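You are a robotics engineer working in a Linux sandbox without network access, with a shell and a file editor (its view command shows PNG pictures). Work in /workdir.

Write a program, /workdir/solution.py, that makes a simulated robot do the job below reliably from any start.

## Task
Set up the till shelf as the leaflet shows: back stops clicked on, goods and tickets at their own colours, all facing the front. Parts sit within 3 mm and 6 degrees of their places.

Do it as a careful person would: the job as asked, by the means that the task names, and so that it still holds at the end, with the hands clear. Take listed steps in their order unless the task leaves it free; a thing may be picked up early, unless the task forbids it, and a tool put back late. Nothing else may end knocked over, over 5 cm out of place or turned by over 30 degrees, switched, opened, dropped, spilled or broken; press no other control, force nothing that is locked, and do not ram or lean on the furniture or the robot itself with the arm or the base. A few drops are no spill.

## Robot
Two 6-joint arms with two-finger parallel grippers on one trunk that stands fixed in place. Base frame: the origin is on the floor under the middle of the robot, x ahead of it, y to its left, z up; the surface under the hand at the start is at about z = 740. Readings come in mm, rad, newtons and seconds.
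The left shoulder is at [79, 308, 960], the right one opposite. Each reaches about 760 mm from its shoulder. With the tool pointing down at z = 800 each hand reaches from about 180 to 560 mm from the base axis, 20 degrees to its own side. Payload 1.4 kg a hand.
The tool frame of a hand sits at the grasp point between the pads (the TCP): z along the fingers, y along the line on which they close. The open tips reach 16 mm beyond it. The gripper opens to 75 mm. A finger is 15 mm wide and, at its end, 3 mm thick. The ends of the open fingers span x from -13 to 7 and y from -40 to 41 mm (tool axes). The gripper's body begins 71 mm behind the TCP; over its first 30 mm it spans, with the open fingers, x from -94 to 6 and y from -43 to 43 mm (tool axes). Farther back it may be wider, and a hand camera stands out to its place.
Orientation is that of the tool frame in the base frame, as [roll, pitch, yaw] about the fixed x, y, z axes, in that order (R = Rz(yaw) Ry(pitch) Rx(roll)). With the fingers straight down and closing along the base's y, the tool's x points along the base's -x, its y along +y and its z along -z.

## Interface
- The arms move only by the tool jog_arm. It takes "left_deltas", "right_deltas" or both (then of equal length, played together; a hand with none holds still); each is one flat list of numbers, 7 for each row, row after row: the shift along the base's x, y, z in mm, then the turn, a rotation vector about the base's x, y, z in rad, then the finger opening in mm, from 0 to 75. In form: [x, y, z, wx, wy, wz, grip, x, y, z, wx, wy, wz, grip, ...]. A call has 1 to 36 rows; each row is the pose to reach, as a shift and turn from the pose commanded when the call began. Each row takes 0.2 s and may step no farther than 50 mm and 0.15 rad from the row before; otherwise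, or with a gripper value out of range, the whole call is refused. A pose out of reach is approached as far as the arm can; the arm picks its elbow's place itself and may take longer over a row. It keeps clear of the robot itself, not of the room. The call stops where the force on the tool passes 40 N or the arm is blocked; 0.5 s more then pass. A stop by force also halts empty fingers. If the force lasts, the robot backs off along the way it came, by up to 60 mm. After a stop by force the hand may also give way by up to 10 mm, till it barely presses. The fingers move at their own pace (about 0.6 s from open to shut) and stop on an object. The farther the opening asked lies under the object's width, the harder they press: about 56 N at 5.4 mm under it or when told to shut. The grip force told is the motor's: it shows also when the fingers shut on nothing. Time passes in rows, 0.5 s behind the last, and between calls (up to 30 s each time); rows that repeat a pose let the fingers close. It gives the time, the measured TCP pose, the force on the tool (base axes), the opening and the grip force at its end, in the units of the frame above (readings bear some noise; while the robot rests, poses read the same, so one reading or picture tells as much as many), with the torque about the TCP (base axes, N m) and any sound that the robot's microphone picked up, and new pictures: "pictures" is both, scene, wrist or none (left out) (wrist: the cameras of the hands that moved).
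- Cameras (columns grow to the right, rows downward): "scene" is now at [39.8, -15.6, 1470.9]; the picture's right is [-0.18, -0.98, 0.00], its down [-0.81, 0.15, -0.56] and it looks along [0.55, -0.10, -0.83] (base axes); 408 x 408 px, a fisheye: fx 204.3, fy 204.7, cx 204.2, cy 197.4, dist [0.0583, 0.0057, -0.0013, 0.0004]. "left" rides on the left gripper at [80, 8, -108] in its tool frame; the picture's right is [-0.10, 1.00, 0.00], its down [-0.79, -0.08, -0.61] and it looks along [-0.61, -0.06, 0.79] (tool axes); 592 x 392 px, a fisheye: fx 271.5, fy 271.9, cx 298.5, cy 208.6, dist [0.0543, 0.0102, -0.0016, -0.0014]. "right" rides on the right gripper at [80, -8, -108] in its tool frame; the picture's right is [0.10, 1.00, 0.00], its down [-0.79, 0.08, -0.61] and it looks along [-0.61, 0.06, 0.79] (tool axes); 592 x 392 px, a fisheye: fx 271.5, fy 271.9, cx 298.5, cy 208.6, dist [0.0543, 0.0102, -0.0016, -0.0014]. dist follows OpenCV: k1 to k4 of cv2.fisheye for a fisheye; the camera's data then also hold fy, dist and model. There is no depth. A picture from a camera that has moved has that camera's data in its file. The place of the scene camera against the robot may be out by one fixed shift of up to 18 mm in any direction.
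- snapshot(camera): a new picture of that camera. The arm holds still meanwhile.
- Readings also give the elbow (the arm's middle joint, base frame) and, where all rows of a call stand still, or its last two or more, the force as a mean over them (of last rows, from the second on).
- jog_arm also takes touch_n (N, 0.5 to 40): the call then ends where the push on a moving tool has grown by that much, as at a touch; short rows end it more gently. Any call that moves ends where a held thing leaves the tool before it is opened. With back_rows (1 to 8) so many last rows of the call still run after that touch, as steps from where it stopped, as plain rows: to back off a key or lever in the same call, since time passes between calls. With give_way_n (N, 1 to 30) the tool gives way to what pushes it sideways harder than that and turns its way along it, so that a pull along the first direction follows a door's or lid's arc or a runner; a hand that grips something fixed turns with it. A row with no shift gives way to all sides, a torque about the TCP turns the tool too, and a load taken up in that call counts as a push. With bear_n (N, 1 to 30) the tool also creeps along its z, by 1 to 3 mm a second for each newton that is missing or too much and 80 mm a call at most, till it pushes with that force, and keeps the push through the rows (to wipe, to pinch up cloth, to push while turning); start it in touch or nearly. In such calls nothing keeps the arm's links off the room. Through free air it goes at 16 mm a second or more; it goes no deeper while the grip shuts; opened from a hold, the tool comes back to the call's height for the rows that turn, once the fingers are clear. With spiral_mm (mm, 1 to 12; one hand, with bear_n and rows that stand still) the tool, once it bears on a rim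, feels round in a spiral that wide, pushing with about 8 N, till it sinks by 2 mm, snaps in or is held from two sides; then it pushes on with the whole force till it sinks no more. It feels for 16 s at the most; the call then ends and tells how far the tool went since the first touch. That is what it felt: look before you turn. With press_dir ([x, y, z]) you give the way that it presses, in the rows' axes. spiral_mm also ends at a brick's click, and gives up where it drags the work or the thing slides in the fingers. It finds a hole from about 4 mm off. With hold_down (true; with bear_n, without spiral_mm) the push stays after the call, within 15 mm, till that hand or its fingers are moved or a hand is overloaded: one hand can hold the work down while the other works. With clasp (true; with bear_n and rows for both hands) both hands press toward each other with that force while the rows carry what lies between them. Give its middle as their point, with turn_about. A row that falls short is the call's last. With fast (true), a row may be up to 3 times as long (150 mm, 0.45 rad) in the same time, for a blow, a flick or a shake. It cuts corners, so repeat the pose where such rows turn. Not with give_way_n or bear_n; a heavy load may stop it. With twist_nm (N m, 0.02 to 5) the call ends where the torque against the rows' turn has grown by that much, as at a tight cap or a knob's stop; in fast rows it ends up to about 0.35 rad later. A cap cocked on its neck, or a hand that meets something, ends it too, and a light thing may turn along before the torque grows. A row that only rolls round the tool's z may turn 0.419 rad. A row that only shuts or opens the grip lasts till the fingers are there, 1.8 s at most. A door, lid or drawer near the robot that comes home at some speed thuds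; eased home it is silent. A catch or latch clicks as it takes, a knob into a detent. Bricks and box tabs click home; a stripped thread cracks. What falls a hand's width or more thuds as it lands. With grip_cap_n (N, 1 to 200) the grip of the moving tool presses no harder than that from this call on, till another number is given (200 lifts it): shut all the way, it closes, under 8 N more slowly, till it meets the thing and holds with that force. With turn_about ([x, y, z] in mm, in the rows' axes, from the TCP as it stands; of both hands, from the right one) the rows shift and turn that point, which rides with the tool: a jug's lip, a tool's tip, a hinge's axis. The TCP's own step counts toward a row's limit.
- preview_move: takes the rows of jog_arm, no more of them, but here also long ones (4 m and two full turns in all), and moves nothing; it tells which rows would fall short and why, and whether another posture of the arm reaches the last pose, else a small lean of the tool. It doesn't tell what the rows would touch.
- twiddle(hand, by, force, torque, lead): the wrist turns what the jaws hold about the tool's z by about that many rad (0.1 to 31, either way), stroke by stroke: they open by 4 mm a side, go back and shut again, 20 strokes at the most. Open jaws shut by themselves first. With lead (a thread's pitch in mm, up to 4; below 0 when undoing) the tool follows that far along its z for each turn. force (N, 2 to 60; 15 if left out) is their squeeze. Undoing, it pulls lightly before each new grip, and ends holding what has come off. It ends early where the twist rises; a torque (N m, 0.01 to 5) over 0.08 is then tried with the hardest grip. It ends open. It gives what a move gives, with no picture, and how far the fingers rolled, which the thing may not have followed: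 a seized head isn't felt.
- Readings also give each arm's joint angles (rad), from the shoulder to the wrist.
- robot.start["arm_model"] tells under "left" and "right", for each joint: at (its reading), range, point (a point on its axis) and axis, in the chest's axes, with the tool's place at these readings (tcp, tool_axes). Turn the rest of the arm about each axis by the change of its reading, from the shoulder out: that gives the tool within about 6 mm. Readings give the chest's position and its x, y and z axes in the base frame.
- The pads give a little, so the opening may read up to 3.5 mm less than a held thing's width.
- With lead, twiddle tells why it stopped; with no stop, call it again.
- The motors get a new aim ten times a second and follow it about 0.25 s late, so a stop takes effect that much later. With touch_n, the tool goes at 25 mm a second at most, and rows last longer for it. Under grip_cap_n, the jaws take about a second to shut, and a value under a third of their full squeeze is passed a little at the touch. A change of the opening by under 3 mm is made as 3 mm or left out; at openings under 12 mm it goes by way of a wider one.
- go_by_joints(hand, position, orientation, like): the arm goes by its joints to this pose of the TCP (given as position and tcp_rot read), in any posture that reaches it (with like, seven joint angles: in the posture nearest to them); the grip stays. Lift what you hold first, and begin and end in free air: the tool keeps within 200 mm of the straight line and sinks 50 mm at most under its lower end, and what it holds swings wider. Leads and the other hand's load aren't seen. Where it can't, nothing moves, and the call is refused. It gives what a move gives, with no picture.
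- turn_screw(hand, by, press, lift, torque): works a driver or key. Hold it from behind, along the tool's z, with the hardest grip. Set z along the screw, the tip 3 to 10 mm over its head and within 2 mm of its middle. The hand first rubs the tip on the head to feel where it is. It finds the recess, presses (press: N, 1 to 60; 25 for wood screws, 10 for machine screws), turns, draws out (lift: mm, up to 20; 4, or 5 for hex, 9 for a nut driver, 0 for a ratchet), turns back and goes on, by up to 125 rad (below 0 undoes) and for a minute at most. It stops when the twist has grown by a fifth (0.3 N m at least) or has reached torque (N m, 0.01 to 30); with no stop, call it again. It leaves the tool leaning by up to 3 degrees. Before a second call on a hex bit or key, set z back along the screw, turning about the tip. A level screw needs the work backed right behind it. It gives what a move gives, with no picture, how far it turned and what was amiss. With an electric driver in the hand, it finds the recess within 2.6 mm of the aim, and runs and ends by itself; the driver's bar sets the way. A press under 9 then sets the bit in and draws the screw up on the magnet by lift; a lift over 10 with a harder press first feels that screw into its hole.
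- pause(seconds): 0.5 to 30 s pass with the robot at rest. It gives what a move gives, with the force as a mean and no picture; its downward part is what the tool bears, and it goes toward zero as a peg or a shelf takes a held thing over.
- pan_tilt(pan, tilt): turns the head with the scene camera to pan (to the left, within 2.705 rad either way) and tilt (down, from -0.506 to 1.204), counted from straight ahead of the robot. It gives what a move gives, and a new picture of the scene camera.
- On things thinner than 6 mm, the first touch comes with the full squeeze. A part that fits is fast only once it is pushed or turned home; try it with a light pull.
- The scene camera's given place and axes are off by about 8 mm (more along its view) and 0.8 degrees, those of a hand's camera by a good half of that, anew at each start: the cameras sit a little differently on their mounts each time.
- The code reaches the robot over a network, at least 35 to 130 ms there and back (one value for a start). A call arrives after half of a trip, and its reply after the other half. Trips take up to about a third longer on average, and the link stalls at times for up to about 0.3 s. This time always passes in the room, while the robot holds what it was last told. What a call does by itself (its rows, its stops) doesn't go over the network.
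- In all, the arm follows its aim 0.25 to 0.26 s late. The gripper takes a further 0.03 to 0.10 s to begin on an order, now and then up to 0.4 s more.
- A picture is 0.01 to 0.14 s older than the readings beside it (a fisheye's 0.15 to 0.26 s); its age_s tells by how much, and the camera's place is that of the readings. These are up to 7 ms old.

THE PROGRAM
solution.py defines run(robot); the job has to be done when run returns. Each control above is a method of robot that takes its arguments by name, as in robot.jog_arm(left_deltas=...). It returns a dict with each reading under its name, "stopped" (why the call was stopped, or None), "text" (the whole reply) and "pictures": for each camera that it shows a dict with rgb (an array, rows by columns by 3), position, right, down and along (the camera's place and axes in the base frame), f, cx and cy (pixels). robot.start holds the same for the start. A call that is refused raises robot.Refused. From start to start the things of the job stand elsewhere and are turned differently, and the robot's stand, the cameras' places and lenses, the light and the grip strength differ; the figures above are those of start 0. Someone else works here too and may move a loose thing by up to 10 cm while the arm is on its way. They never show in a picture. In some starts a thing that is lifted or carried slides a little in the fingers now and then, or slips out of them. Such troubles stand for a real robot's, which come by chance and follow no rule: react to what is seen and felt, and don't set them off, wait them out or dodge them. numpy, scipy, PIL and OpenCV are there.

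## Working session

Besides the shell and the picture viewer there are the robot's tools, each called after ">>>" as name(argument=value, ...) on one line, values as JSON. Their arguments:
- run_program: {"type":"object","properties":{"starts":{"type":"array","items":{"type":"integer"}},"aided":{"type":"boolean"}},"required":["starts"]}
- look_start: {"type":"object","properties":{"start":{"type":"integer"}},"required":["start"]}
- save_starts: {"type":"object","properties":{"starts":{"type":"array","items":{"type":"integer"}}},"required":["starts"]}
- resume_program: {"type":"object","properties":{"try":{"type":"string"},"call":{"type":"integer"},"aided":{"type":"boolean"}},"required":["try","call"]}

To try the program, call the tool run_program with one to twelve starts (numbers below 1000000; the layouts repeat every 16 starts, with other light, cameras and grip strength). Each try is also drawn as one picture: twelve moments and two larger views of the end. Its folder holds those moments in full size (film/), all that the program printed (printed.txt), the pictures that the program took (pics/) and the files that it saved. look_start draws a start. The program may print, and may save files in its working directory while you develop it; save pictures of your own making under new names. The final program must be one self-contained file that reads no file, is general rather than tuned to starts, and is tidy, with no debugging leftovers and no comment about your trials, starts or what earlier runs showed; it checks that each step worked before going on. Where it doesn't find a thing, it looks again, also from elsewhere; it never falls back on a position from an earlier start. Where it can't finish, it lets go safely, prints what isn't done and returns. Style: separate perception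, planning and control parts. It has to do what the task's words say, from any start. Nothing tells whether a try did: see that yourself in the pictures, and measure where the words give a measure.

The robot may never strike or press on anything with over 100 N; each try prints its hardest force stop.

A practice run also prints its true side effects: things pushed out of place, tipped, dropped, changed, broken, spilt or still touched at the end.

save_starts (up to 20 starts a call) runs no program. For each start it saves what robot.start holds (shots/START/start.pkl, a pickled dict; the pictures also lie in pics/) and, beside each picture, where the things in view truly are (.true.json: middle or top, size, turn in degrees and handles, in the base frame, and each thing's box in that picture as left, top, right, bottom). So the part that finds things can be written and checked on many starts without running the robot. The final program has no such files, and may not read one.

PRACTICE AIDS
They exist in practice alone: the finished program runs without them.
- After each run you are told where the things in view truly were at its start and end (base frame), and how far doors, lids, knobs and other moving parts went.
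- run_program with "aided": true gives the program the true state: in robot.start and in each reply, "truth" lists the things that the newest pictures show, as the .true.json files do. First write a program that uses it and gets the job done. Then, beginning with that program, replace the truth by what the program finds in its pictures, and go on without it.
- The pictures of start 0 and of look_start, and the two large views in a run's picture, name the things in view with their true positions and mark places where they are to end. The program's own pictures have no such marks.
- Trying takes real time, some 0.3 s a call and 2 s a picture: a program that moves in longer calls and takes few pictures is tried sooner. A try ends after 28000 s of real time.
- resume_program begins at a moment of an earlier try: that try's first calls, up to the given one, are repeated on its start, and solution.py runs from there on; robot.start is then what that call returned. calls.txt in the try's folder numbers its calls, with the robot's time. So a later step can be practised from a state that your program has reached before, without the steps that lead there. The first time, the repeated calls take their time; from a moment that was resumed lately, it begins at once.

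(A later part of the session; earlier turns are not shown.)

```bash
cd /workdir && cat src/a_geometry.py src/b_models.py src/b_models2.py
```

```text
"""Sets up the till shelf: dividers, back stops, two rows of goods, price tickets.

Units are mm, rad, N and s. A pose is a 4 x 4 matrix. The parts of this file are
geometry, models of the things, perception, planning, control and the job itself.
"""
import functools
import itertools
import re

import cv2
import numpy as np
from scipy.spatial import ConvexHull
from scipy.spatial.transform import Rotation

DEG = np.pi / 180
UP = np.array([0.0, 0.0, 1.0])


# ======================================================================================
# Geometry
# ======================================================================================

def turn(vector):
    return Rotation.from_rotvec(np.asarray(vector, float)).as_matrix()


def turn_vector(matrix):
    return Rotation.from_matrix(matrix[:3, :3]).as_rotvec()


def pose(position=(0, 0, 0), rotation=None):
    result = np.eye(4)
    result[:3, 3] = position
    if rotation is not None:
        result[:3, :3] = rotation
    return result


def upright(x, y, z, yaw=0.0):
    return pose((x, y, z), turn((0, 0, yaw)))


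def inverse(frame):
    return pose(-frame[:3, :3].T @ frame[:3, 3], frame[:3, :3].T)


def apply(frame, points):
    return np.asarray(points, float) @ frame[:3, :3].T + frame[:3, 3]


def shifted(frame, shift):
    return pose(frame[:3, 3] + shift, frame[:3, :3])


def nudged(frame, twist):
    """The frame shifted by twist[:3] and turned about its origin by twist[3:], in outer axes."""
    return pose(frame[:3, 3] + twist[:3], turn(twist[3:]) @ frame[:3, :3])


def difference(frame, reference):
    """The twist that nudges the reference onto the frame."""
    return np.r_[frame[:3, 3] - reference[:3, 3], turn_vector(frame[:3, :3] @ reference[:3, :3].T)]


def distance_between(frame, reference):
    """The way from one pose to another in mm, where a turn counts as its arc at 300 mm."""
    twist = difference(frame, reference)
    return max(norm(twist[:3]), 300 * norm(twist[3:]))


def yaw_of(frame):
    return np.arctan2(frame[1, 0] - frame[0, 1], frame[0, 0] + frame[1, 1])


def lean_of(frame):
    return np.arccos(np.clip(frame[2, 2], -1, 1))


def norm(vector):
    return float(np.linalg.norm(vector))


def unit(vectors):
    return vectors / np.maximum(np.linalg.norm(vectors, axis=-1, keepdims=True), 1e-12)


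class Solid:
    """A convex solid of one colour. Its outline is used for fitting if it is traced."""

    def __init__(self, points, colour, traced=True):
        self.points, self.colour, self.traced = np.asarray(points, float), colour, traced
        hull = ConvexHull(self.points)
        scaled = hull.equations * [1, 1, 1, 0.02]
        face = np.argmax(np.abs(scaled[:, None] - scaled[None]).max(2) < 1e-4, 1)
        firsts, face = np.unique(face, return_inverse=True)
        self.normals, self.offsets = hull.equations[firsts, :3], hull.equations[firsts, 3]
        self.edges = np.array([(*np.delete(hull.simplices[i], k), face[i], face[j])
                               for i, row in enumerate(hull.neighbors) for k, j in enumerate(row)
                               if face[i] < face[j]])
        self.low, self.high = self.points.min(0), self.points.max(0)


class Model:
    """A rigid thing made of convex solids."""

    def __init__(self, solids):
        self.solids = solids
        self.low = np.array([s.low for s in solids])
        self.high = np.array([s.high for s in solids])
        self.colours = np.array([s.colour for s in solids])
        self.points = np.vstack([s.points for s in solids])
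        self.normals = np.vstack([s.normals for s in solids])
        self.offsets = np.concatenate([s.offsets for s in solids])
        first_point = np.cumsum([0] + [len(s.points) for s in solids])
        self.first_face = np.cumsum([0] + [len(s.offsets) for s in solids])
        self.edges = np.vstack([np.c_[s.edges[:, :2] + first_point[i], s.edges[:, 2:] + self.first_face[i],
                                      np.full(len(s.edges), i)] for i, s in enumerate(solids)])
        self.edges = self.edges[np.array([s.traced for s in solids])[self.edges[:, 4]]]
        self.sharp = np.sum(self.normals[self.edges[:, 2]] * self.normals[self.edges[:, 3]], 1) < np.cos(35 * DEG)
        self.centre = (self.low.min(0) + self.high.max(0)) / 2
        self.radius = np.linalg.norm(self.points - self.centre, axis=1).max()

    def cast(self, origin, rays):
        """For each ray from the origin: how far it runs, and the solid that it meets."""
        depth, solid = np.full(len(rays), np.inf), np.full(len(rays), -1)
        to_centre = self.centre - origin
        near = np.flatnonzero(to_centre @ to_centre - np.maximum(rays @ to_centre, 0) ** 2 < self.radius ** 2)
        if not len(near):
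            return depth, solid
        slope = (1 / np.where(np.abs(rays[near]) < 1e-9, 1e-9, rays[near])).astype(np.float32).T[:, None, :]
        a = (self.low - 0.01 - origin).astype(np.float32).T[:, :, None] * slope
        b = (self.high + 0.01 - origin).astype(np.float32).T[:, :, None] * slope
        boxed = np.maximum(np.minimum(a, b).max(0), 0) < np.maximum(a, b).min(0)
        for i in np.flatnonzero(boxed.any(1)):
            chosen, body = near[boxed[i]], self.solids[i]
            rate = rays[chosen] @ body.normals.T
            reach = -(body.normals @ origin + body.offsets) / np.where(np.abs(rate) < 1e-12, 1e-12, rate)
            entry = np.where(rate < 0, reach, -np.inf).max(1)
            hit = (entry > 0) & (entry < np.where(rate >= 0, reach, np.inf).min(1)) & (entry < depth[chosen])
            depth[chosen[hit]], solid[chosen[hit]] = entry[hit], i
        return depth, solid

    def distance(self, points):
        """How far each point is from the model; below zero inside it."""
        outside = np.maximum(np.maximum(self.low[:, None] - points, points - self.high[:, None]), 0)
        by_planes = np.maximum.reduceat(points @ self.normals.T + self.offsets, self.first_face[:-1], axis=1).T
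        by_boxes = np.linalg.norm(outside, axis=2)
        return np.where(by_planes > 0, np.maximum(by_planes, by_boxes), by_planes).min(0)


def skin(model, spacing=7.0):
    """Points along all edges of a model, as balls without a radius."""
    points = np.vstack([np.linspace(a, b, int(norm(b - a) / spacing) + 2)
                        for solid in model.solids for a, b in solid.points[solid.edges[:, :2]]])
    points = points[np.unique(np.rint(1.5 * points / spacing), axis=0, return_index=True)[1]]
    return np.c_[points, np.zeros(len(points))]


def grid(*axes):
    return np.stack(np.meshgrid(*axes, indexing='ij'), -1).reshape(-1, len(axes))


def block(x, y, z):
    return list(itertools.product(x, y, z))


def ring(half_x, half_y, z, count=28):
    angles = np.arange(count) * 2 * np.pi / count
    return list(np.c_[half_x * np.cos(angles), half_y * np.sin(angles), np.full(count, z)])


def front_arc(half_x, half_y, half_angle, heights, count=11):
    angles = np.linspace(-half_angle, half_angle, count)
    return [(-half_x * np.cos(a), half_y * np.sin(a), z) for z in heights for a in angles]
# ======================================================================================
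# Models of the things. Each has its origin under its middle and its front toward -x.
# ======================================================================================

WHITE, DARK, PINK, BLUE, GREEN, ORANGE, WOOD, SLATE, PALE = range(9)
UNKNOWN, MASKED = -1, -2
COLOUR_NAMES = {PINK: 'pink', BLUE: 'blue', GREEN: 'green'}

DESK_Z = 740.0
FLOOR_Z = 23.8
COMB_X, COMB_TOP_Z = 74.8, 37.7
LIP_X, LIP_TOP_Z = 84.4, 41.9
WALL_Y, WALL_TOP_Z = 103.3, 68.8
POCKET_X, POCKET_FLOOR_Z, POCKET_TOP_Z = -92.3, 8.0, 19.9
PEG_HEIGHT = 10.0
LANE_Y = {PINK: 76.9, BLUE: 7.0, GREEN: -69.9}
PEG_X = {PINK: 41.8, BLUE: 13.8, GREEN: 17.7}
DIVIDER_Y = (49.0, -35.0)
RACK_Z = 8.0
DIVIDER_RACK_Y = (157.0, 203.0)
TICKET_RACK_X, TICKET_RACK_Y = (-75.0, -15.0, 45.0), 275.0
STOP_FRONT_X, STOP_SOCKET_X = -11.4, 1.3


def shelf_model():
    solids = [Solid(block((-86.7, 86.7), (-106.6, 106.6), (2.3, FLOOR_Z)), WHITE),
              Solid(block((-97.9, -86.7), (-106.6, 106.6), (2.3, POCKET_FLOOR_Z)), ORANGE)]
    for side in (-1, 1):
        comb = (side * COMB_X, side * LIP_X)
        solids += [Solid(block((-86.7, 86.7), (side * WALL_Y, side * 106.6), (FLOOR_Z, WALL_TOP_Z)), WHITE),
                   Solid(block((side * LIP_X, side * 86.7), (-WALL_Y, WALL_Y), (FLOOR_Z, LIP_TOP_Z)), WHITE)]
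        solids += [Solid(block(comb, (y - 5.15, y + 5.15), (FLOOR_Z, 33.5))
                         + block(comb, (y - 3.4, y + 3.4), (COMB_TOP_Z,)), WHITE) for y in 14.0 * np.arange(-7, 8)]
    for colour, stripe in ((PINK, (49.5, 102.3)), (BLUE, (-33.2, 46.9)), (GREEN, (-102.3, -35.8))):
        x, y = PEG_X[colour], LANE_Y[colour]
        solids += [Solid(block((-COMB_X, COMB_X), stripe, (FLOOR_Z - 1, FLOOR_Z + 0.1)), colour),
                   Solid(block((x - 6, x + 6), (y - 6, y + 6), (FLOOR_Z, FLOOR_Z + PEG_HEIGHT)), SLATE)]
        for side in (-1, 1):
            outer, length = POCKET_X + side * 5.6, (y - 28, y + 28)
            solids += [Solid(block((outer, POCKET_X + side * 2.0), length, (POCKET_FLOOR_Z, 17.5))
                             + block((outer, POCKET_X + side * 4.4), length, (POCKET_TOP_Z,)), ORANGE),
                       Solid(block((POCKET_X - 4.4, POCKET_X + 4.4), (y + side * 24.5, y + side * 28),
                                   (POCKET_FLOOR_Z, 17.5))
                             + block((POCKET_X - 4.4, POCKET_X + 4.4), (y + side * 26.9, y + side * 28),
                                     (POCKET_TOP_Z - 0.05,)), ORANGE)]
    return Model(solids)


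def racks_model():
    """The two wooden racks beside the shelf, in the shelf's frame."""
    shapes = [block((-95, 95), (141, 219), (0, RACK_Z)), block((-95, 58), (242, 308), (0, RACK_Z))]
    shapes += [block((-89.5, 89.5), (y - 7, y + 7), (RACK_Z, 28)) for y in DIVIDER_RACK_Y]
    shapes += [block((x - 7, x + 7), (244, 306), (RACK_Z, 19)) for x in TICKET_RACK_X]
    return Model([Solid(shape, WOOD, traced=False) for shape in shapes])


def ticket_model(colour):
    return Model([Solid(block((-1.5, 1.5), (-23.9, 23.9), (0.4, 41.5)), colour),
                  Solid(block((-1.6, -1.4), (-21.1, 21.1), (14.0, 28.25)), PALE)])


def bottle_model(colour, body, neck, cap, label):
    """Body and neck are (half depth, half width, top), the cap (radius, top), the label its two heights."""
    return Model([Solid(ring(*body[:2], 0) + ring(*body) + ring(*neck), colour),
                  Solid(ring(cap[0], cap[0], neck[2]) + ring(cap[0], *cap), PALE),
                  Solid(front_arc(body[0] + 0.3, body[1] + 0.3, 54.5 * DEG, label), PALE)])


def finger_shapes(opening, padding=0.0):
    """The two fingers in the tool's frame, each as a tip and a root."""
    shapes = []
    for side in (-1, 1):
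        tip, kink, root = (block((x0 - padding, x1 + padding),
                                 (side * (opening / 2 - padding), side * (opening / 2 + thick + padding)), (z,))
                           for x0, x1, thick, z in ((-5.4, 6.8, 2.74, 16 + padding), (-25.5, 6.8, 7.43, -10.8),
                                                    (-56.7, 7.3, 26.6, -58)))
        root[1] = (root[1][0], side * (opening / 2 + 12 + padding), -58)
        shapes += [tip + kink, kink + root]
    return shapes


SHELF, RACKS = shelf_model(), racks_model()
DIVIDER = Model([Solid(block((-83, 83), (-1.5, 1.5), (0, 28.5)) + block((-65.3, 65.3), (-1.5, 1.5), (55,)), SLATE)])
BACK_STOP = Model([Solid(block((STOP_FRONT_X, -8.6), (-19.95, 19.95), (0, 67.7)), ORANGE),
                   Solid(block((-8.6, 11.2), (-10, 10), (0, 29.7)), ORANGE),
                   Solid(block((-8.6, 10.6), (-1.3, 1.3), (29.7,)) + block((-8.6,), (-1.3, 1.3), (51.4,)), ORANGE)])
GOODS = {
    PINK: bottle_model(PINK, (25.05, 25.05, 81.2), (13.9, 13.9, 97.6), (14.0, 121.6), (17.2, 67.6)),
    BLUE: Model([Solid(block((-17.95, 17.95), (-37.7, 37.7), (0, 91.3)), BLUE),
                 Solid(block((16.35, 17.95), (-24.7, 24.7), (91.3, 117.5)), BLUE),
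                 Solid(block((-18.05, -17), (-30.5, 30.5), (17.4, 64.2)), PALE)]),
    GREEN: bottle_model(GREEN, (19.0, 31.4, 84.4), (11.9, 15.25, 102.0), (12.1, 124.6), (15.3, 72.0)),
}
TICKETS = {colour: ticket_model(colour) for colour in LANE_Y}
# ======================================================================================
# The leaflet: what goes where, in which order, and how each part is handled
# ======================================================================================

SHIFT_ALLOWED, TURN_ALLOWED = 3.0, 6 * DEG


class Kind:
    """A kind of part. The fingers close along its y, with a point of their pads at the point where it is held.
    The openings are those for taking it and for letting it go."""

    def __init__(self, name, model, hold, width, openings, squeeze, weight, yaws=(0,), tilts=(10, 86),
                 pad=(0.7, 0, 8), stands=True):
        self.name, self.model, self.skin, self.stands = name, model, skin(model), stands
        self.hold, self.pad = np.array(hold, float), np.array(pad, float)
        self.width, (self.opening, self.release), self.squeeze = width, openings, squeeze
        self.weight, self.yaws, self.tilts = weight, np.array(yaws) * DEG, np.arange(*tilts, 5) * DEG


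CAP_YAWS = (0, -12, 12, -24, 24, -36, 36)
DIVIDER_KIND = Kind('divider', DIVIDER, (-22, 0, 41), 3.0, (26, 18), 200, 0.25, stands=False)
STOP_KIND = Kind('back stop', BACK_STOP, (-10, 0, 62), 39.8, (62, 44), 200, 0.15)
GOODS_KINDS = {
    BLUE: Kind('blue box', GOODS[BLUE], (17.1, 0, 108), 49.8, (72, 62), 22, 0.3),
    GREEN: Kind('green bottle', GOODS[GREEN], (0, 0, 115), 23.9, (54, 40), 45, 1.0, CAP_YAWS),
    PINK: Kind('pink bottle', GOODS[PINK], (0, 0, 111), 28.1, (58, 44), 45, 1.0, CAP_YAWS),
}
TICKET_KINDS = {colour: Kind(COLOUR_NAMES[colour] + ' ticket', TICKETS[colour], (3.5, 0, 28), 48.0, (64, 60), 35, 0.0,
                             tilts=(38, 54), pad=(-5.4, 0, 16), stands=False) for colour in (BLUE, GREEN, PINK)}


class Gate:
    """A narrow spot on a part's way down: its offset from the place, the leeway in x, y, roll, pitch and yaw,
    and how far the part has to sink to be through."""

    def __init__(self, offset, leeway, depth=1.5):
        self.offset, self.depth = np.array(offset, float), depth
        self.leeway = np.array(leeway) * [1, 1, DEG, DEG, DEG]


class Goal:
    """A place for a part, with the offset from which it is lowered through its gates and the push that seats it."""

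    def __init__(self, name, kind, place, hover, gates, push=3.0, clicks=False):
        self.name, self.kind, self.place, self.hover = name, kind, place, np.array(hover, float)
        self.gates, self.push, self.clicks = gates, push, clicks
        self.part, self.done = None, False

    def at(self, offset):
        return self.place @ pose(offset)

    def offset_of(self, part, point=(0, 0, 0)):
        """The twist by which a point of a part is off, in the goal's axes."""
        return difference(inverse(self.place) @ part.place @ pose(point), pose(point))

    def met_by(self, part, foot=False):
        """Whether the part's middle, or its foot, and its turn are as near to the place as the task asks."""
        offset = self.offset_of(part, (0, 0, 0) if foot else part.model.centre)
        return norm(offset[:3]) < SHIFT_ALLOWED and norm(offset[3:]) < TURN_ALLOWED

    def settled(self, part):
        """Where a part that is let go here comes to stand."""
        offset = self.offset_of(part)
        return self.place @ upright(offset[0], offset[1], 0, offset[5])


def goods_goal(shelf, colour, row):
    """Two goods share the room between the back stop and the comb evenly."""
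    kind, depth = GOODS_KINDS[colour], 2 * GOODS[colour].high[0, 0]
    back = PEG_X[colour] - STOP_SOCKET_X + STOP_FRONT_X
    gap = (back + COMB_X - 2 * depth) / 3
    x = back - gap - depth / 2 - (row == 'front') * (gap + depth)
    outward = {PINK: 1, BLUE: 0, GREEN: -1}[colour]
    gates = [Gate((-5, 2 * outward, 55), (2.5, 1.5 if outward else 0.9, 1.2, 2, 2.5 if outward else 1.5))]
    if outward:
        gates.append(Gate((-4, -0.7 * outward, WALL_TOP_Z - FLOOR_Z), (2.5, 0.8, 1.2, 2, 2.5)))
    if row == 'front':
        gates.append(Gate((0.7, 0, COMB_TOP_Z - FLOOR_Z), (1.0, 2, 1.5, 1, 2.5)))
    gates.append(Gate((0, 0, 0), (0.9, 1.5, 1.5, 1, 2.5), -1.2))
    return Goal(f'{row} {kind.name}', kind, shelf @ pose((x, LANE_Y[colour], FLOOR_Z)), (-16, 7 * outward, 76), gates)


def leaflet(shelf):
    """The leaflet's steps, each as a list of goals."""
    dividers = [Goal(f'{side} divider', DIVIDER_KIND, shelf @ pose((0, y, FLOOR_Z)), (0, 0, 34),
                     [Gate((0, 0, LIP_TOP_Z - FLOOR_Z), (0.7, 0.8, 1.8, 1.6, 0.5))], 4.0)
                for side, y in (('right', DIVIDER_Y[1]), ('left', DIVIDER_Y[0]))]
    stops = [Goal(f'back stop of the {COLOUR_NAMES[colour]} lane', STOP_KIND,
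                  shelf @ pose((PEG_X[colour] - STOP_SOCKET_X, LANE_Y[colour], FLOOR_Z)), (0, 0, 68),
                  [Gate((0, 0, PEG_HEIGHT), (0.6, 0.6, 1.2, 1.2, 1.5))], clicks=True)
             for colour in (GREEN, BLUE, PINK)]
    rear, front = ([goods_goal(shelf, colour, row) for colour in GOODS_KINDS] for row in ('rear', 'front'))
    tickets = [Goal(kind.name, kind, shelf @ pose((POCKET_X, LANE_Y[colour], POCKET_FLOOR_Z)), (-8, 0, 28),
                    [Gate((-0.5, 0, POCKET_TOP_Z - POCKET_FLOOR_Z), (0.9, 0.8, 1.4, 2, 1.4), 5.9)], 0.0)
               for colour, kind in TICKET_KINDS.items()]
    return [dividers, stops, rear, front, tickets]


def resting_goal(kind, x, y, yaw):
    """A spot on the desk where a part is set down to be taken anew."""
    return Goal('desk', kind, upright(x, y, DESK_Z, yaw), (0, 0, 22),
                [Gate((0, 0, 0), (6, 6, 1.2, 1.2, 6), -1.2)], 2.0)


def rack_goal(kind, slot):
    """A slot of a rack, where a part is put back."""
    return Goal('rack', kind, slot, (0, 0, 34), [Gate((0, 0, 20), (1, 0.8, 1.8, 1.6, 0.7), 12)], 0.0)
```

```bash
cd /workdir && cat src/c_vision2.py src/c_vision3.py
```

```text
# How far the place of a thing may be off: x, y, z, roll, pitch, yaw.
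SPREAD_GUESSED = np.array([8, 8, 0.05, 0.01 * DEG, 0.01 * DEG, 20 * DEG])
SPREAD_STANDING = np.array([2.5, 2.5, 0.05, 0.01 * DEG, 0.01 * DEG, 4 * DEG])
SPREAD_SLOTTED = np.array([1.0, 1.0, 0.2, 1.0 * DEG, 0.8 * DEG, 0.7 * DEG])
SPREAD_RELEASED = np.array([1.5, 1.5, 1.5, 1.5 * DEG, 2 * DEG, 2.5 * DEG])
SPREAD_HELD = np.array([0.9, 0.4, 0.8, 0.6 * DEG, 2.0 * DEG, 0.8 * DEG])
SPREAD_SLIPPED = np.array([3.0, 0.4, 3.0, 0.6 * DEG, 5 * DEG, 1.0 * DEG])
DESK_AREA = np.array([[240.0, -620.0], [800.0, 800.0]])
SUPPORT_NEEDED, POINTS_NEEDED = 0.4, 22


class Thing:
    """A model at a place. A fit may take it from its anchor, or else from its last place, by its spread
    about its pivot. A thing that is fixed has no spread."""

    def __init__(self, name, model, place, spread=None):
        self.name, self.model, self.place, self.spread = name, model, place, spread
        self.anchor, self.pivot = None, pose()


class View:
    """Fits a camera and things to one picture. Riders are things that move with the camera."""

    def __init__(self, picture, camera, doubt, things, riders=(), fitted=None):
        self.picture, self.camera, self.riders = picture, camera, list(riders)
        self.things, self.fitted = list(things) + self.riders, fitted
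        self.expected, self.doubt, self.doubt_left = camera, doubt, doubt
        self.support, self.count = {}, {}

    def scene(self):
        return [(thing.model, thing.place) for thing in self.things]

    def outline(self, thing, spacing=3.5):
        return Outline(self.picture, self.camera, self.scene(), self.things.index(thing), spacing)

    def colour_fit(self, thing):
        """How well the colours of the thing's faces fit the picture, from 0 to 1."""
        corners = self.picture.project(apply(inverse(self.camera) @ thing.place, thing.model.points))
        pixels = grid(*np.linspace(corners.min(0), corners.max(0), 22).T)
        pixels = pixels[self.picture.shows(pixels)]
        _, owner, _, colour = cast(self.scene(), self.camera, self.picture.rays(pixels))
        own = owner == self.things.index(thing)
        return self.picture.chance_at(pixels[own], colour[own]).sum() / (own.sum() + 3)

    def coloured_outline(self, thing, spacing):
        outline = self.outline(thing, spacing)
        outline.keep(outline.before != outline.behind)
        return outline

    def traced(self):
        return [thing for thing in self.fitted or self.things if len(thing.model.edges)]

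    def shows(self, thing):
        return self.count.get(thing, 0) >= POINTS_NEEDED and self.support[thing] >= SUPPORT_NEEDED

    def lacks(self, thing):
        return self.count.get(thing, 0) >= POINTS_NEEDED and self.support[thing] < SUPPORT_NEEDED

    def move_camera(self, camera):
        for rider in self.riders:
            rider.place = camera @ inverse(self.camera) @ rider.place
            if rider.anchor is not None:
                rider.anchor = camera @ inverse(self.camera) @ rider.anchor
        self.camera = camera

    def steer(self, reach):
        """Turns the camera by the shift of the picture, up to reach pixels, that fits best."""
        steps = np.arange(-reach, reach + 1, 3.0)
        shifts, scores, seen = grid(steps, steps), 0, [np.empty((0, 2))]
        for thing in self.traced():
            if thing not in self.riders:
                outline = self.coloured_outline(thing, 7)
                pixels, normals = outline.seen(self.picture, inverse(self.camera) @ thing.place)
                scores = scores + outline.agreement(self.picture, pixels + shifts[:, None], normals, 3.5).sum(1)
                seen.append(pixels)
        pixels = np.vstack(seen)
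        if len(pixels) > 10:
            shift = shifts[np.argmax(scores * (1 - 0.15 * np.sum(shifts ** 2, 1) / reach ** 2))]
            correction = Rotation.align_vectors(self.picture.rays(pixels), self.picture.rays(pixels + shift))[0]
            self.move_camera(self.camera @ pose(rotation=correction.as_matrix()))

    def try_places(self, thing, places, shifts):
        """Puts the thing at the best of these places, each with each shift, and gives its outline's score."""
        to_camera, results = inverse(self.camera), []
        pixel = norm(apply(places[0], thing.model.centre) - self.camera[:3, 3]) / self.picture.focal[0]
        gaps = {max(1.5, gap / pixel) for gap in (1.2, 3.5)}
        for thing.place in places:
            outline = self.coloured_outline(thing, 2 if pixel > 2 else 4)
            _, normals = outline.seen(self.picture, to_camera @ thing.place)
            pixels = self.picture.project(apply(to_camera, apply(thing.place, outline.points) + shifts[:, None]))
            scores = sum(outline.agreement(self.picture, pixels, normals, gap).sum(1) for gap in gaps)
            score = scores.max() / len(gaps) / (len(normals) + 12)
            thing.place = shifted(thing.place, shifts[scores.argmax()])
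            results.append((score + self.colour_fit(thing), score, thing.place))
        _, score, thing.place = max(results, key=lambda result: result[0])
        return score

    def try_standing(self, thing, spot, radius, yaws):
        steps = np.linspace(-radius, radius, 11)
        return self.try_places(thing, [upright(*spot, DESK_Z, yaw) for yaw in yaws], grid(steps, steps, [0]))

    def place_roughly(self, thing, radius, yaws):
        """Moves a standing thing to the best fit near its place, if there is a fair one."""
        place = thing.place
        if self.try_standing(thing, place[:2, 3], radius, yaws) < 0.3:
            thing.place = place

    def likely_spots(self, thing, count=4):
        """Free spots on the desk where the picture has the thing's colour."""
        spots = grid(*(np.arange(low, high, 8.0) for low, high in DESK_AREA.T))
        for other in self.things:
            if other is not thing and other not in self.riders:
                inside = apply(inverse(other.place), np.c_[spots, np.full(len(spots), DESK_Z + 10)])
                near = np.flatnonzero(np.linalg.norm(inside - other.model.centre, axis=1) < other.model.radius + 20)
                spots = np.delete(spots, near[other.model.distance(inside[near]) < 14], 0)
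        half = thing.model.high[0] - thing.model.low[0]
        core = grid([-0.2 * half[0], 0.2 * half[0]], [-0.22 * half[1], 0.22 * half[1]],
                    np.linspace(0.1, 0.92, 5) * half[2])
        pixels = self.picture.project(apply(inverse(self.camera), np.c_[spots, np.full(len(spots), DESK_Z)][:, None]
                                            + core))
        inside = self.picture.shows(pixels, 0)
        own, white = ((self.picture.chance_at(pixels, colour) * inside).mean(1)
                      for colour in (thing.model.colours[0], PALE))
        scores = own + 0.7 * np.minimum(white, own) * (PALE in thing.model.colours)
        found = []
        while len(found) < count and scores.max() > 0.25:
            found.append(spots[scores.argmax()])
            scores[np.linalg.norm(spots - found[-1], axis=1) < 35] = 0
        return found

    def find_standing(self, thing, yaws, near=None):
        """Searches the desk, or its part near a point, for a thing, and gives the score."""
        best, best_place = 0.0, thing.place
        for spot in self.likely_spots(thing):
            if near is None or norm(spot - near[:2]) < 160:
                score = self.try_standing(thing, spot, 20, yaws)
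                if score > best:
                    best, best_place = score, thing.place
        thing.place = best_place
        return best

    def refine(self, reaches):
        """Fits the camera and all places at once. What the picture does not bear out stays where it was."""
        frame = lambda thing: self.camera if thing in self.riders else np.eye(4)
        before = {thing: inverse(frame(thing)) @ thing.place for thing in self.traced()}
        for index, reach in enumerate(reaches):
            if index in (0, len(reaches) // 2):
                outlines = {thing: self.outline(thing) for thing in before}
                outlines = {thing: outline for thing, outline in outlines.items() if len(outline.points) > 3}
            matches = {thing: outline.match(self.picture, inverse(self.camera) @ thing.place, reach)
                       for thing, outline in outlines.items()}
            for _ in range(2):
                priors = {thing: frame(thing) @ before[thing] if thing.anchor is None else thing.anchor
                          for thing in outlines}
                misses = self._step(outlines, matches, priors, max(0.5, reach / 3))
        self.support, self.count = {}, {}
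        for thing, outline in outlines.items():
            coloured = (outline.before != outline.behind) & outline.clean
            self.count[thing] = int(coloured.sum())
            self.support[thing] = float(np.sum((np.abs(misses[thing]) < 1) * np.minimum(2 * matches[thing][2], 1)
                                               * coloured) / max(coloured.sum(), 1))
            if not self.shows(thing):
                thing.place = frame(thing) @ before[thing]

    def _step(self, outlines, matches, priors, softness):
        free = [thing for thing in outlines if thing.spread is not None]
        columns = {thing: np.arange(6) + 6 * (i + 1) for i, thing in enumerate(free)}
        normal, pull, misses = np.zeros((6 * len(free) + 6,) * 2), np.zeros(6 * len(free) + 6), {}
        normal[:6, :6] = np.linalg.inv(self.doubt)
        pull[:6] = normal[:6, :6] @ difference(self.expected, self.camera)
        for thing in free:
            axes = np.kron(np.eye(2), thing.place[:3, :3] if thing in self.riders else np.eye(3))
            firmness = axes / thing.spread ** 2 @ axes.T
            normal[np.ix_(columns[thing], columns[thing])] = firmness
            pull[columns[thing]] = firmness @ difference(priors[thing] @ thing.pivot, thing.place @ thing.pivot)
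        for thing, outline in outlines.items():
            normals, found, trust = matches[thing]
            points = apply(thing.place, outline.points)
            pixels, rates = pixel_rates(self.picture, apply(inverse(self.camera), points), normals)
            rates = rates @ self.camera[:3, :3].T
            misses[thing] = np.sum((found - pixels) * normals, 1)
            weights = trust / (1 + (misses[thing] / softness) ** 2) / (1 + outline.crowd / 15) / softness
            slopes = -np.c_[rates, np.cross(points - self.camera[:3, 3], rates)] * (thing not in self.riders)
            used = np.arange(6)
            if thing in columns:
                slopes = np.c_[slopes, rates, np.cross(points - (thing.place @ thing.pivot)[:3, 3], rates)]
                used = np.r_[used, columns[thing]]
            normal[np.ix_(used, used)] += slopes.T @ (slopes * weights[:, None])
            pull[used] += slopes.T @ (weights * misses[thing])
        covariance = np.linalg.inv(normal)
        change = covariance @ pull
        for thing in free:
            thing.place = nudged(thing.place @ thing.pivot, change[columns[thing]]) @ inverse(thing.pivot)
        self.move_camera(nudged(self.camera, change[:6]))
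        self.doubt_left = covariance[:6, :6]
        return misses


def find_shelf(picture):
    """The rough place of the shelf, by its three stripes, and how well they fit."""
    points = np.vstack([grid(np.linspace(-62, 62, 5), [y - 16, y + 16], [FLOOR_Z]) for y in LANE_Y.values()])
    colours = np.repeat(list(LANE_Y), 10)
    spots = grid(*(np.arange(low, high, 8.0) for low, high in DESK_AREA.T), [DESK_Z])
    best, best_place = 0.0, None
    for yaw in np.arange(-40, 41, 10) * DEG:
        seen = apply(inverse(picture.reported), spots[:, None] + points @ turn((0, 0, yaw)).T)
        scores = picture.chance_at(picture.project(seen), colours).mean(1)
        if scores.max() > best:
            best, best_place = scores.max(), upright(*spots[scores > scores.max() - 0.04].mean(0), yaw)
    return best_place, best


def nominal_mount(side):
    """The hand camera's pose in the tool's frame, and its doubt."""
    sign = 1 if side == 'left' else -1
    u, _, v = np.linalg.svd(np.c_[[-0.10 * sign, 1, 0], [-0.79, -0.08 * sign, -0.61], [-0.61, -0.06 * sign, 0.79]])
    doubt = np.eye(6) * (0.45 * DEG) ** 2
    doubt[:3, :3] = u @ v @ np.diag([3.0, 3.0, 7.0]) ** 2 @ (u @ v).T
    return pose((80, 8 * sign, -108), u @ v), doubt


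def measure_mount(picture, side, opening):
    """The hand camera's true pose in the tool's frame, from the outlines of the fingers."""
    fingers = Thing('fingers', Model([Solid(shape, DARK) for shape in finger_shapes(opening)]), pose())
    body = Thing('hand', Model([Solid(block((-94, 12), (-75, 75), (-110, -50)), MASKED, traced=False)]), pose())
    view = View(picture, *nominal_mount(side), [fingers, body])
    view.refine((22, 16, 12, 8))
    view.refine((6, 4, 3, 2, 1.5, 1.5))
    return view.camera
class Part(Thing):
    def __init__(self, kind, place, spread):
        super().__init__(kind.name, kind.model, place)
        self.kind, self.home = kind, place
        self.expect(spread)

    def expect(self, spread, anchor=None):
        """Sets how the part may move from now on. One that is held turns about the point where it is held."""
        self.spread, self.anchor = spread, anchor
        self.pivot = pose(self.kind.hold * (spread is SPREAD_HELD or spread is SPREAD_SLIPPED))

    def loose(self):
        return self.spread is SPREAD_GUESSED or self.spread is SPREAD_STANDING

    def overlaps(self, other):
        core = self.model.centre + 0.7 * (self.kind.skin[:, :3] - self.model.centre)
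        return other.model.distance(apply(inverse(other.place) @ self.place, core)).min() < 0


@functools.lru_cache(maxsize=None)
def hand_mask(opening):
    shapes = finger_shapes(opening, 1.2) + [block((-94, 12), (-75, 75), (-110, -50))]
    return Model([Solid(shape, MASKED, traced=False) for shape in shapes])


class Bench:
    """What is known of the shelf and the parts. All places count from the shelf as it was first seen."""

    def __init__(self, picture, place):
        self.shelf = Thing('shelf', SHELF, place, np.array([30, 30, 0.05, 1e-4, 1e-4, 0.2]))
        view = View(picture, picture.reported, np.diag([1, 1, 8, 0.6 * DEG, 0.6 * DEG, 0.3 * DEG]) ** 2, [self.shelf])
        view.refine((4, 3, 2, 2, 1.5, 1.5))
        self.shelf.spread, place = None, self.shelf.place
        self.scene_error = inverse(picture.reported) @ view.camera
        self.parts = [Part(DIVIDER_KIND, place @ pose((0, y, RACK_Z)), SPREAD_SLOTTED) for y in DIVIDER_RACK_Y]
        slots = [place @ pose((x, TICKET_RACK_Y, RACK_Z)) for x in TICKET_RACK_X]
        face = grid([-1.5], np.linspace(-20, 20, 9), [32, 36, 40])
        seen = [picture.project(apply(inverse(view.camera) @ slot, face)) for slot in slots]
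        colours = max(itertools.permutations(TICKET_KINDS),
                      key=lambda order: sum(picture.chance_at(*pair).sum() for pair in zip(seen, order)))
        self.parts += [Part(TICKET_KINDS[colour], slot, SPREAD_SLOTTED) for colour, slot in zip(colours, slots)]
        self.things = [self.shelf, Thing('racks', RACKS, place)] + self.parts
        for part in self.parts:
            part.expect(SPREAD_SLOTTED, part.place)

    def add(self, part):
        self.parts.append(part)
        self.things.append(part)

    def forget(self, part):
        """Gives up what was known of a part's place. One that needs a rack is to be looked for there."""
        if part.kind.stands:
            self.parts.remove(part)
            self.things.remove(part)
        else:
            part.place = part.home
            part.expect(SPREAD_RELEASED, part.home)

    def missing(self, goals):
        kinds = [goal.kind for goal in goals]
        for part in self.parts:
            kinds.remove(part.kind)
        return kinds

    def scene_view(self, picture):
        doubt = np.diag([1, 1, 1, 0.3 * DEG, 0.3 * DEG, 0.3 * DEG]) ** 2
        view = View(picture, picture.reported @ self.scene_error, doubt, [self.shelf])
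        view.refine((3, 2, 1.5, 1.5))
        view.things = list(self.things)
        return view

    def search(self, view, kinds):
        """Looks over the desk for parts of these kinds, and adds those that it finds."""
        found = []
        for kind in sorted(kinds, key=lambda kind: -kind.model.high[:, 2].max()):
            part = Part(kind, pose(), SPREAD_GUESSED)
            view.things.append(part)
            if view.find_standing(part, np.array([-30, 0, 30]) * DEG) > 0.2:
                found.append(part)
            else:
                view.things.remove(part)
        for part in found:
            score = view.try_standing(part, part.place[:2, 3], 8, np.arange(-45, 46, 15) * DEG)
            if score > 0.27 and not any(part.overlaps(thing) for thing in self.things):
                self.add(part)

    def seek(self, view, part):
        """Searches around a part's place for a better fit, and tells whether there is one."""
        state = part.place, part.spread, part.anchor
        merit = view.support.get(part, 0) + view.colour_fit(part)
        others = [thing for thing in view.things if thing not in view.riders]
        placed = any(view.shows(thing) for thing in others if thing is not part)
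        trial = View(view.picture, view.camera, view.doubt_left if placed else view.doubt, others, view.riders, [part])
        strained = False
        if part in view.riders:
            strained = np.abs(difference(inverse(part.anchor @ part.pivot) @ part.place @ part.pivot, pose())
                              / part.spread).max() > 2.5
            steps = np.arange(-14, 15, 2.0)
            places = [part.place @ part.pivot @ pose(rotation=turn((0, angle, 0))) @ inverse(part.pivot)
                      for angle in np.arange(-30, 31, 6) * DEG]
            if not view.shows(part) or not strained:
                trial.try_places(part, places, grid(steps, [0], steps) @ part.place[:3, :3].T)
            part.expect(SPREAD_SLIPPED)
        elif part.loose():
            yaws = np.arange(-60, 61, 12) * DEG
            if trial.try_standing(part, part.place[:2, 3], 15, yaws) < 0.4:
                trial.find_standing(part, yaws[::2], state[0][:3, 3])
                trial.try_standing(part, part.place[:2, 3], 8, yaws)
            part.expect(SPREAD_GUESSED)
        else:
            trial.try_places(part, [part.place], grid(np.arange(-6, 7, 2), np.arange(-6, 7, 1), np.arange(-12, 13, 2)))
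            part.expect(SPREAD_RELEASED)
        trial.refine((6, 4, 3, 2, 1.5))
        lean = lean_of(inverse(state[0]) @ part.place)
        gain_needed = (-0.03 if strained else 0.1) + 0.01 * lean / DEG
        better = trial.shows(part) and trial.support[part] + trial.colour_fit(part) > merit + gain_needed
        log('sought', part, state[0], view, trial, better)  # dev
        if better:
            view.camera = trial.camera
            part.expect(state[1], part.place if part in view.riders else None)
        else:
            trial.move_camera(view.camera)
            part.place = state[0]
            part.expect(*state[1:])
        return better

    def look(self, arm, picture, focus=None):
        """Fits a hand camera's picture, and updates the arm's model, its grip and the places of the parts."""
        camera, doubt, _ = arm.model.camera(arm.joints)
        riders = [Thing('hand', hand_mask(round(arm.opening)), arm.tool())]
        if arm.load:
            arm.load.expect(SPREAD_HELD, arm.tool() @ arm.first_grip)
            riders.append(arm.load)
        sights = {thing: apply(inverse(camera) @ thing.place, thing.model.centre) for thing in self.things}
        things = [thing for thing, sight in sights.items() if thing is not arm.load and norm(sight) < 620
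                  and sight[2] + thing.model.radius > 0.4 * norm(sight)]
        near = sorted((part for part in self.parts if part in things and norm(sights[part]) < 420),
                      key=lambda part: norm(sights[part]))
        view = View(picture, camera, doubt, things, riders)
        if not arm.model.calibrated:
            view.steer(66)
            view.refine((12, 10, 8, 6))
        for part in near:
            if part.spread is SPREAD_GUESSED:
                view.place_roughly(part, 14, np.arange(-48, 49, 12) * DEG)
        view.refine((8, 6, 4, 3, 2, 1.5))
        doubtful = [part for part in near if part is focus
                    or part.loose() and view.count.get(part, 0) > 60 and view.support[part] < 0.2]
        if [part for part in doubtful + riders[1:] if self.seek(view, part)]:
            view.refine((4, 3, 2, 1.5))
        log('look', arm, view, camera, focus)  # dev
        if any(view.shows(thing) for thing in things):
            arm.model.learn(arm.joints, view)
            arm.model.calibrated |= view.shows(self.shelf)
        if arm.load:
            to_tool = arm.model.mount @ inverse(view.camera)
            arm.grip, arm.first_grip = to_tool @ arm.load.place, to_tool @ arm.load.anchor
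        for part in near:
            if part.spread is SPREAD_GUESSED and view.shows(part):
                part.expect(SPREAD_STANDING)
        return view
```

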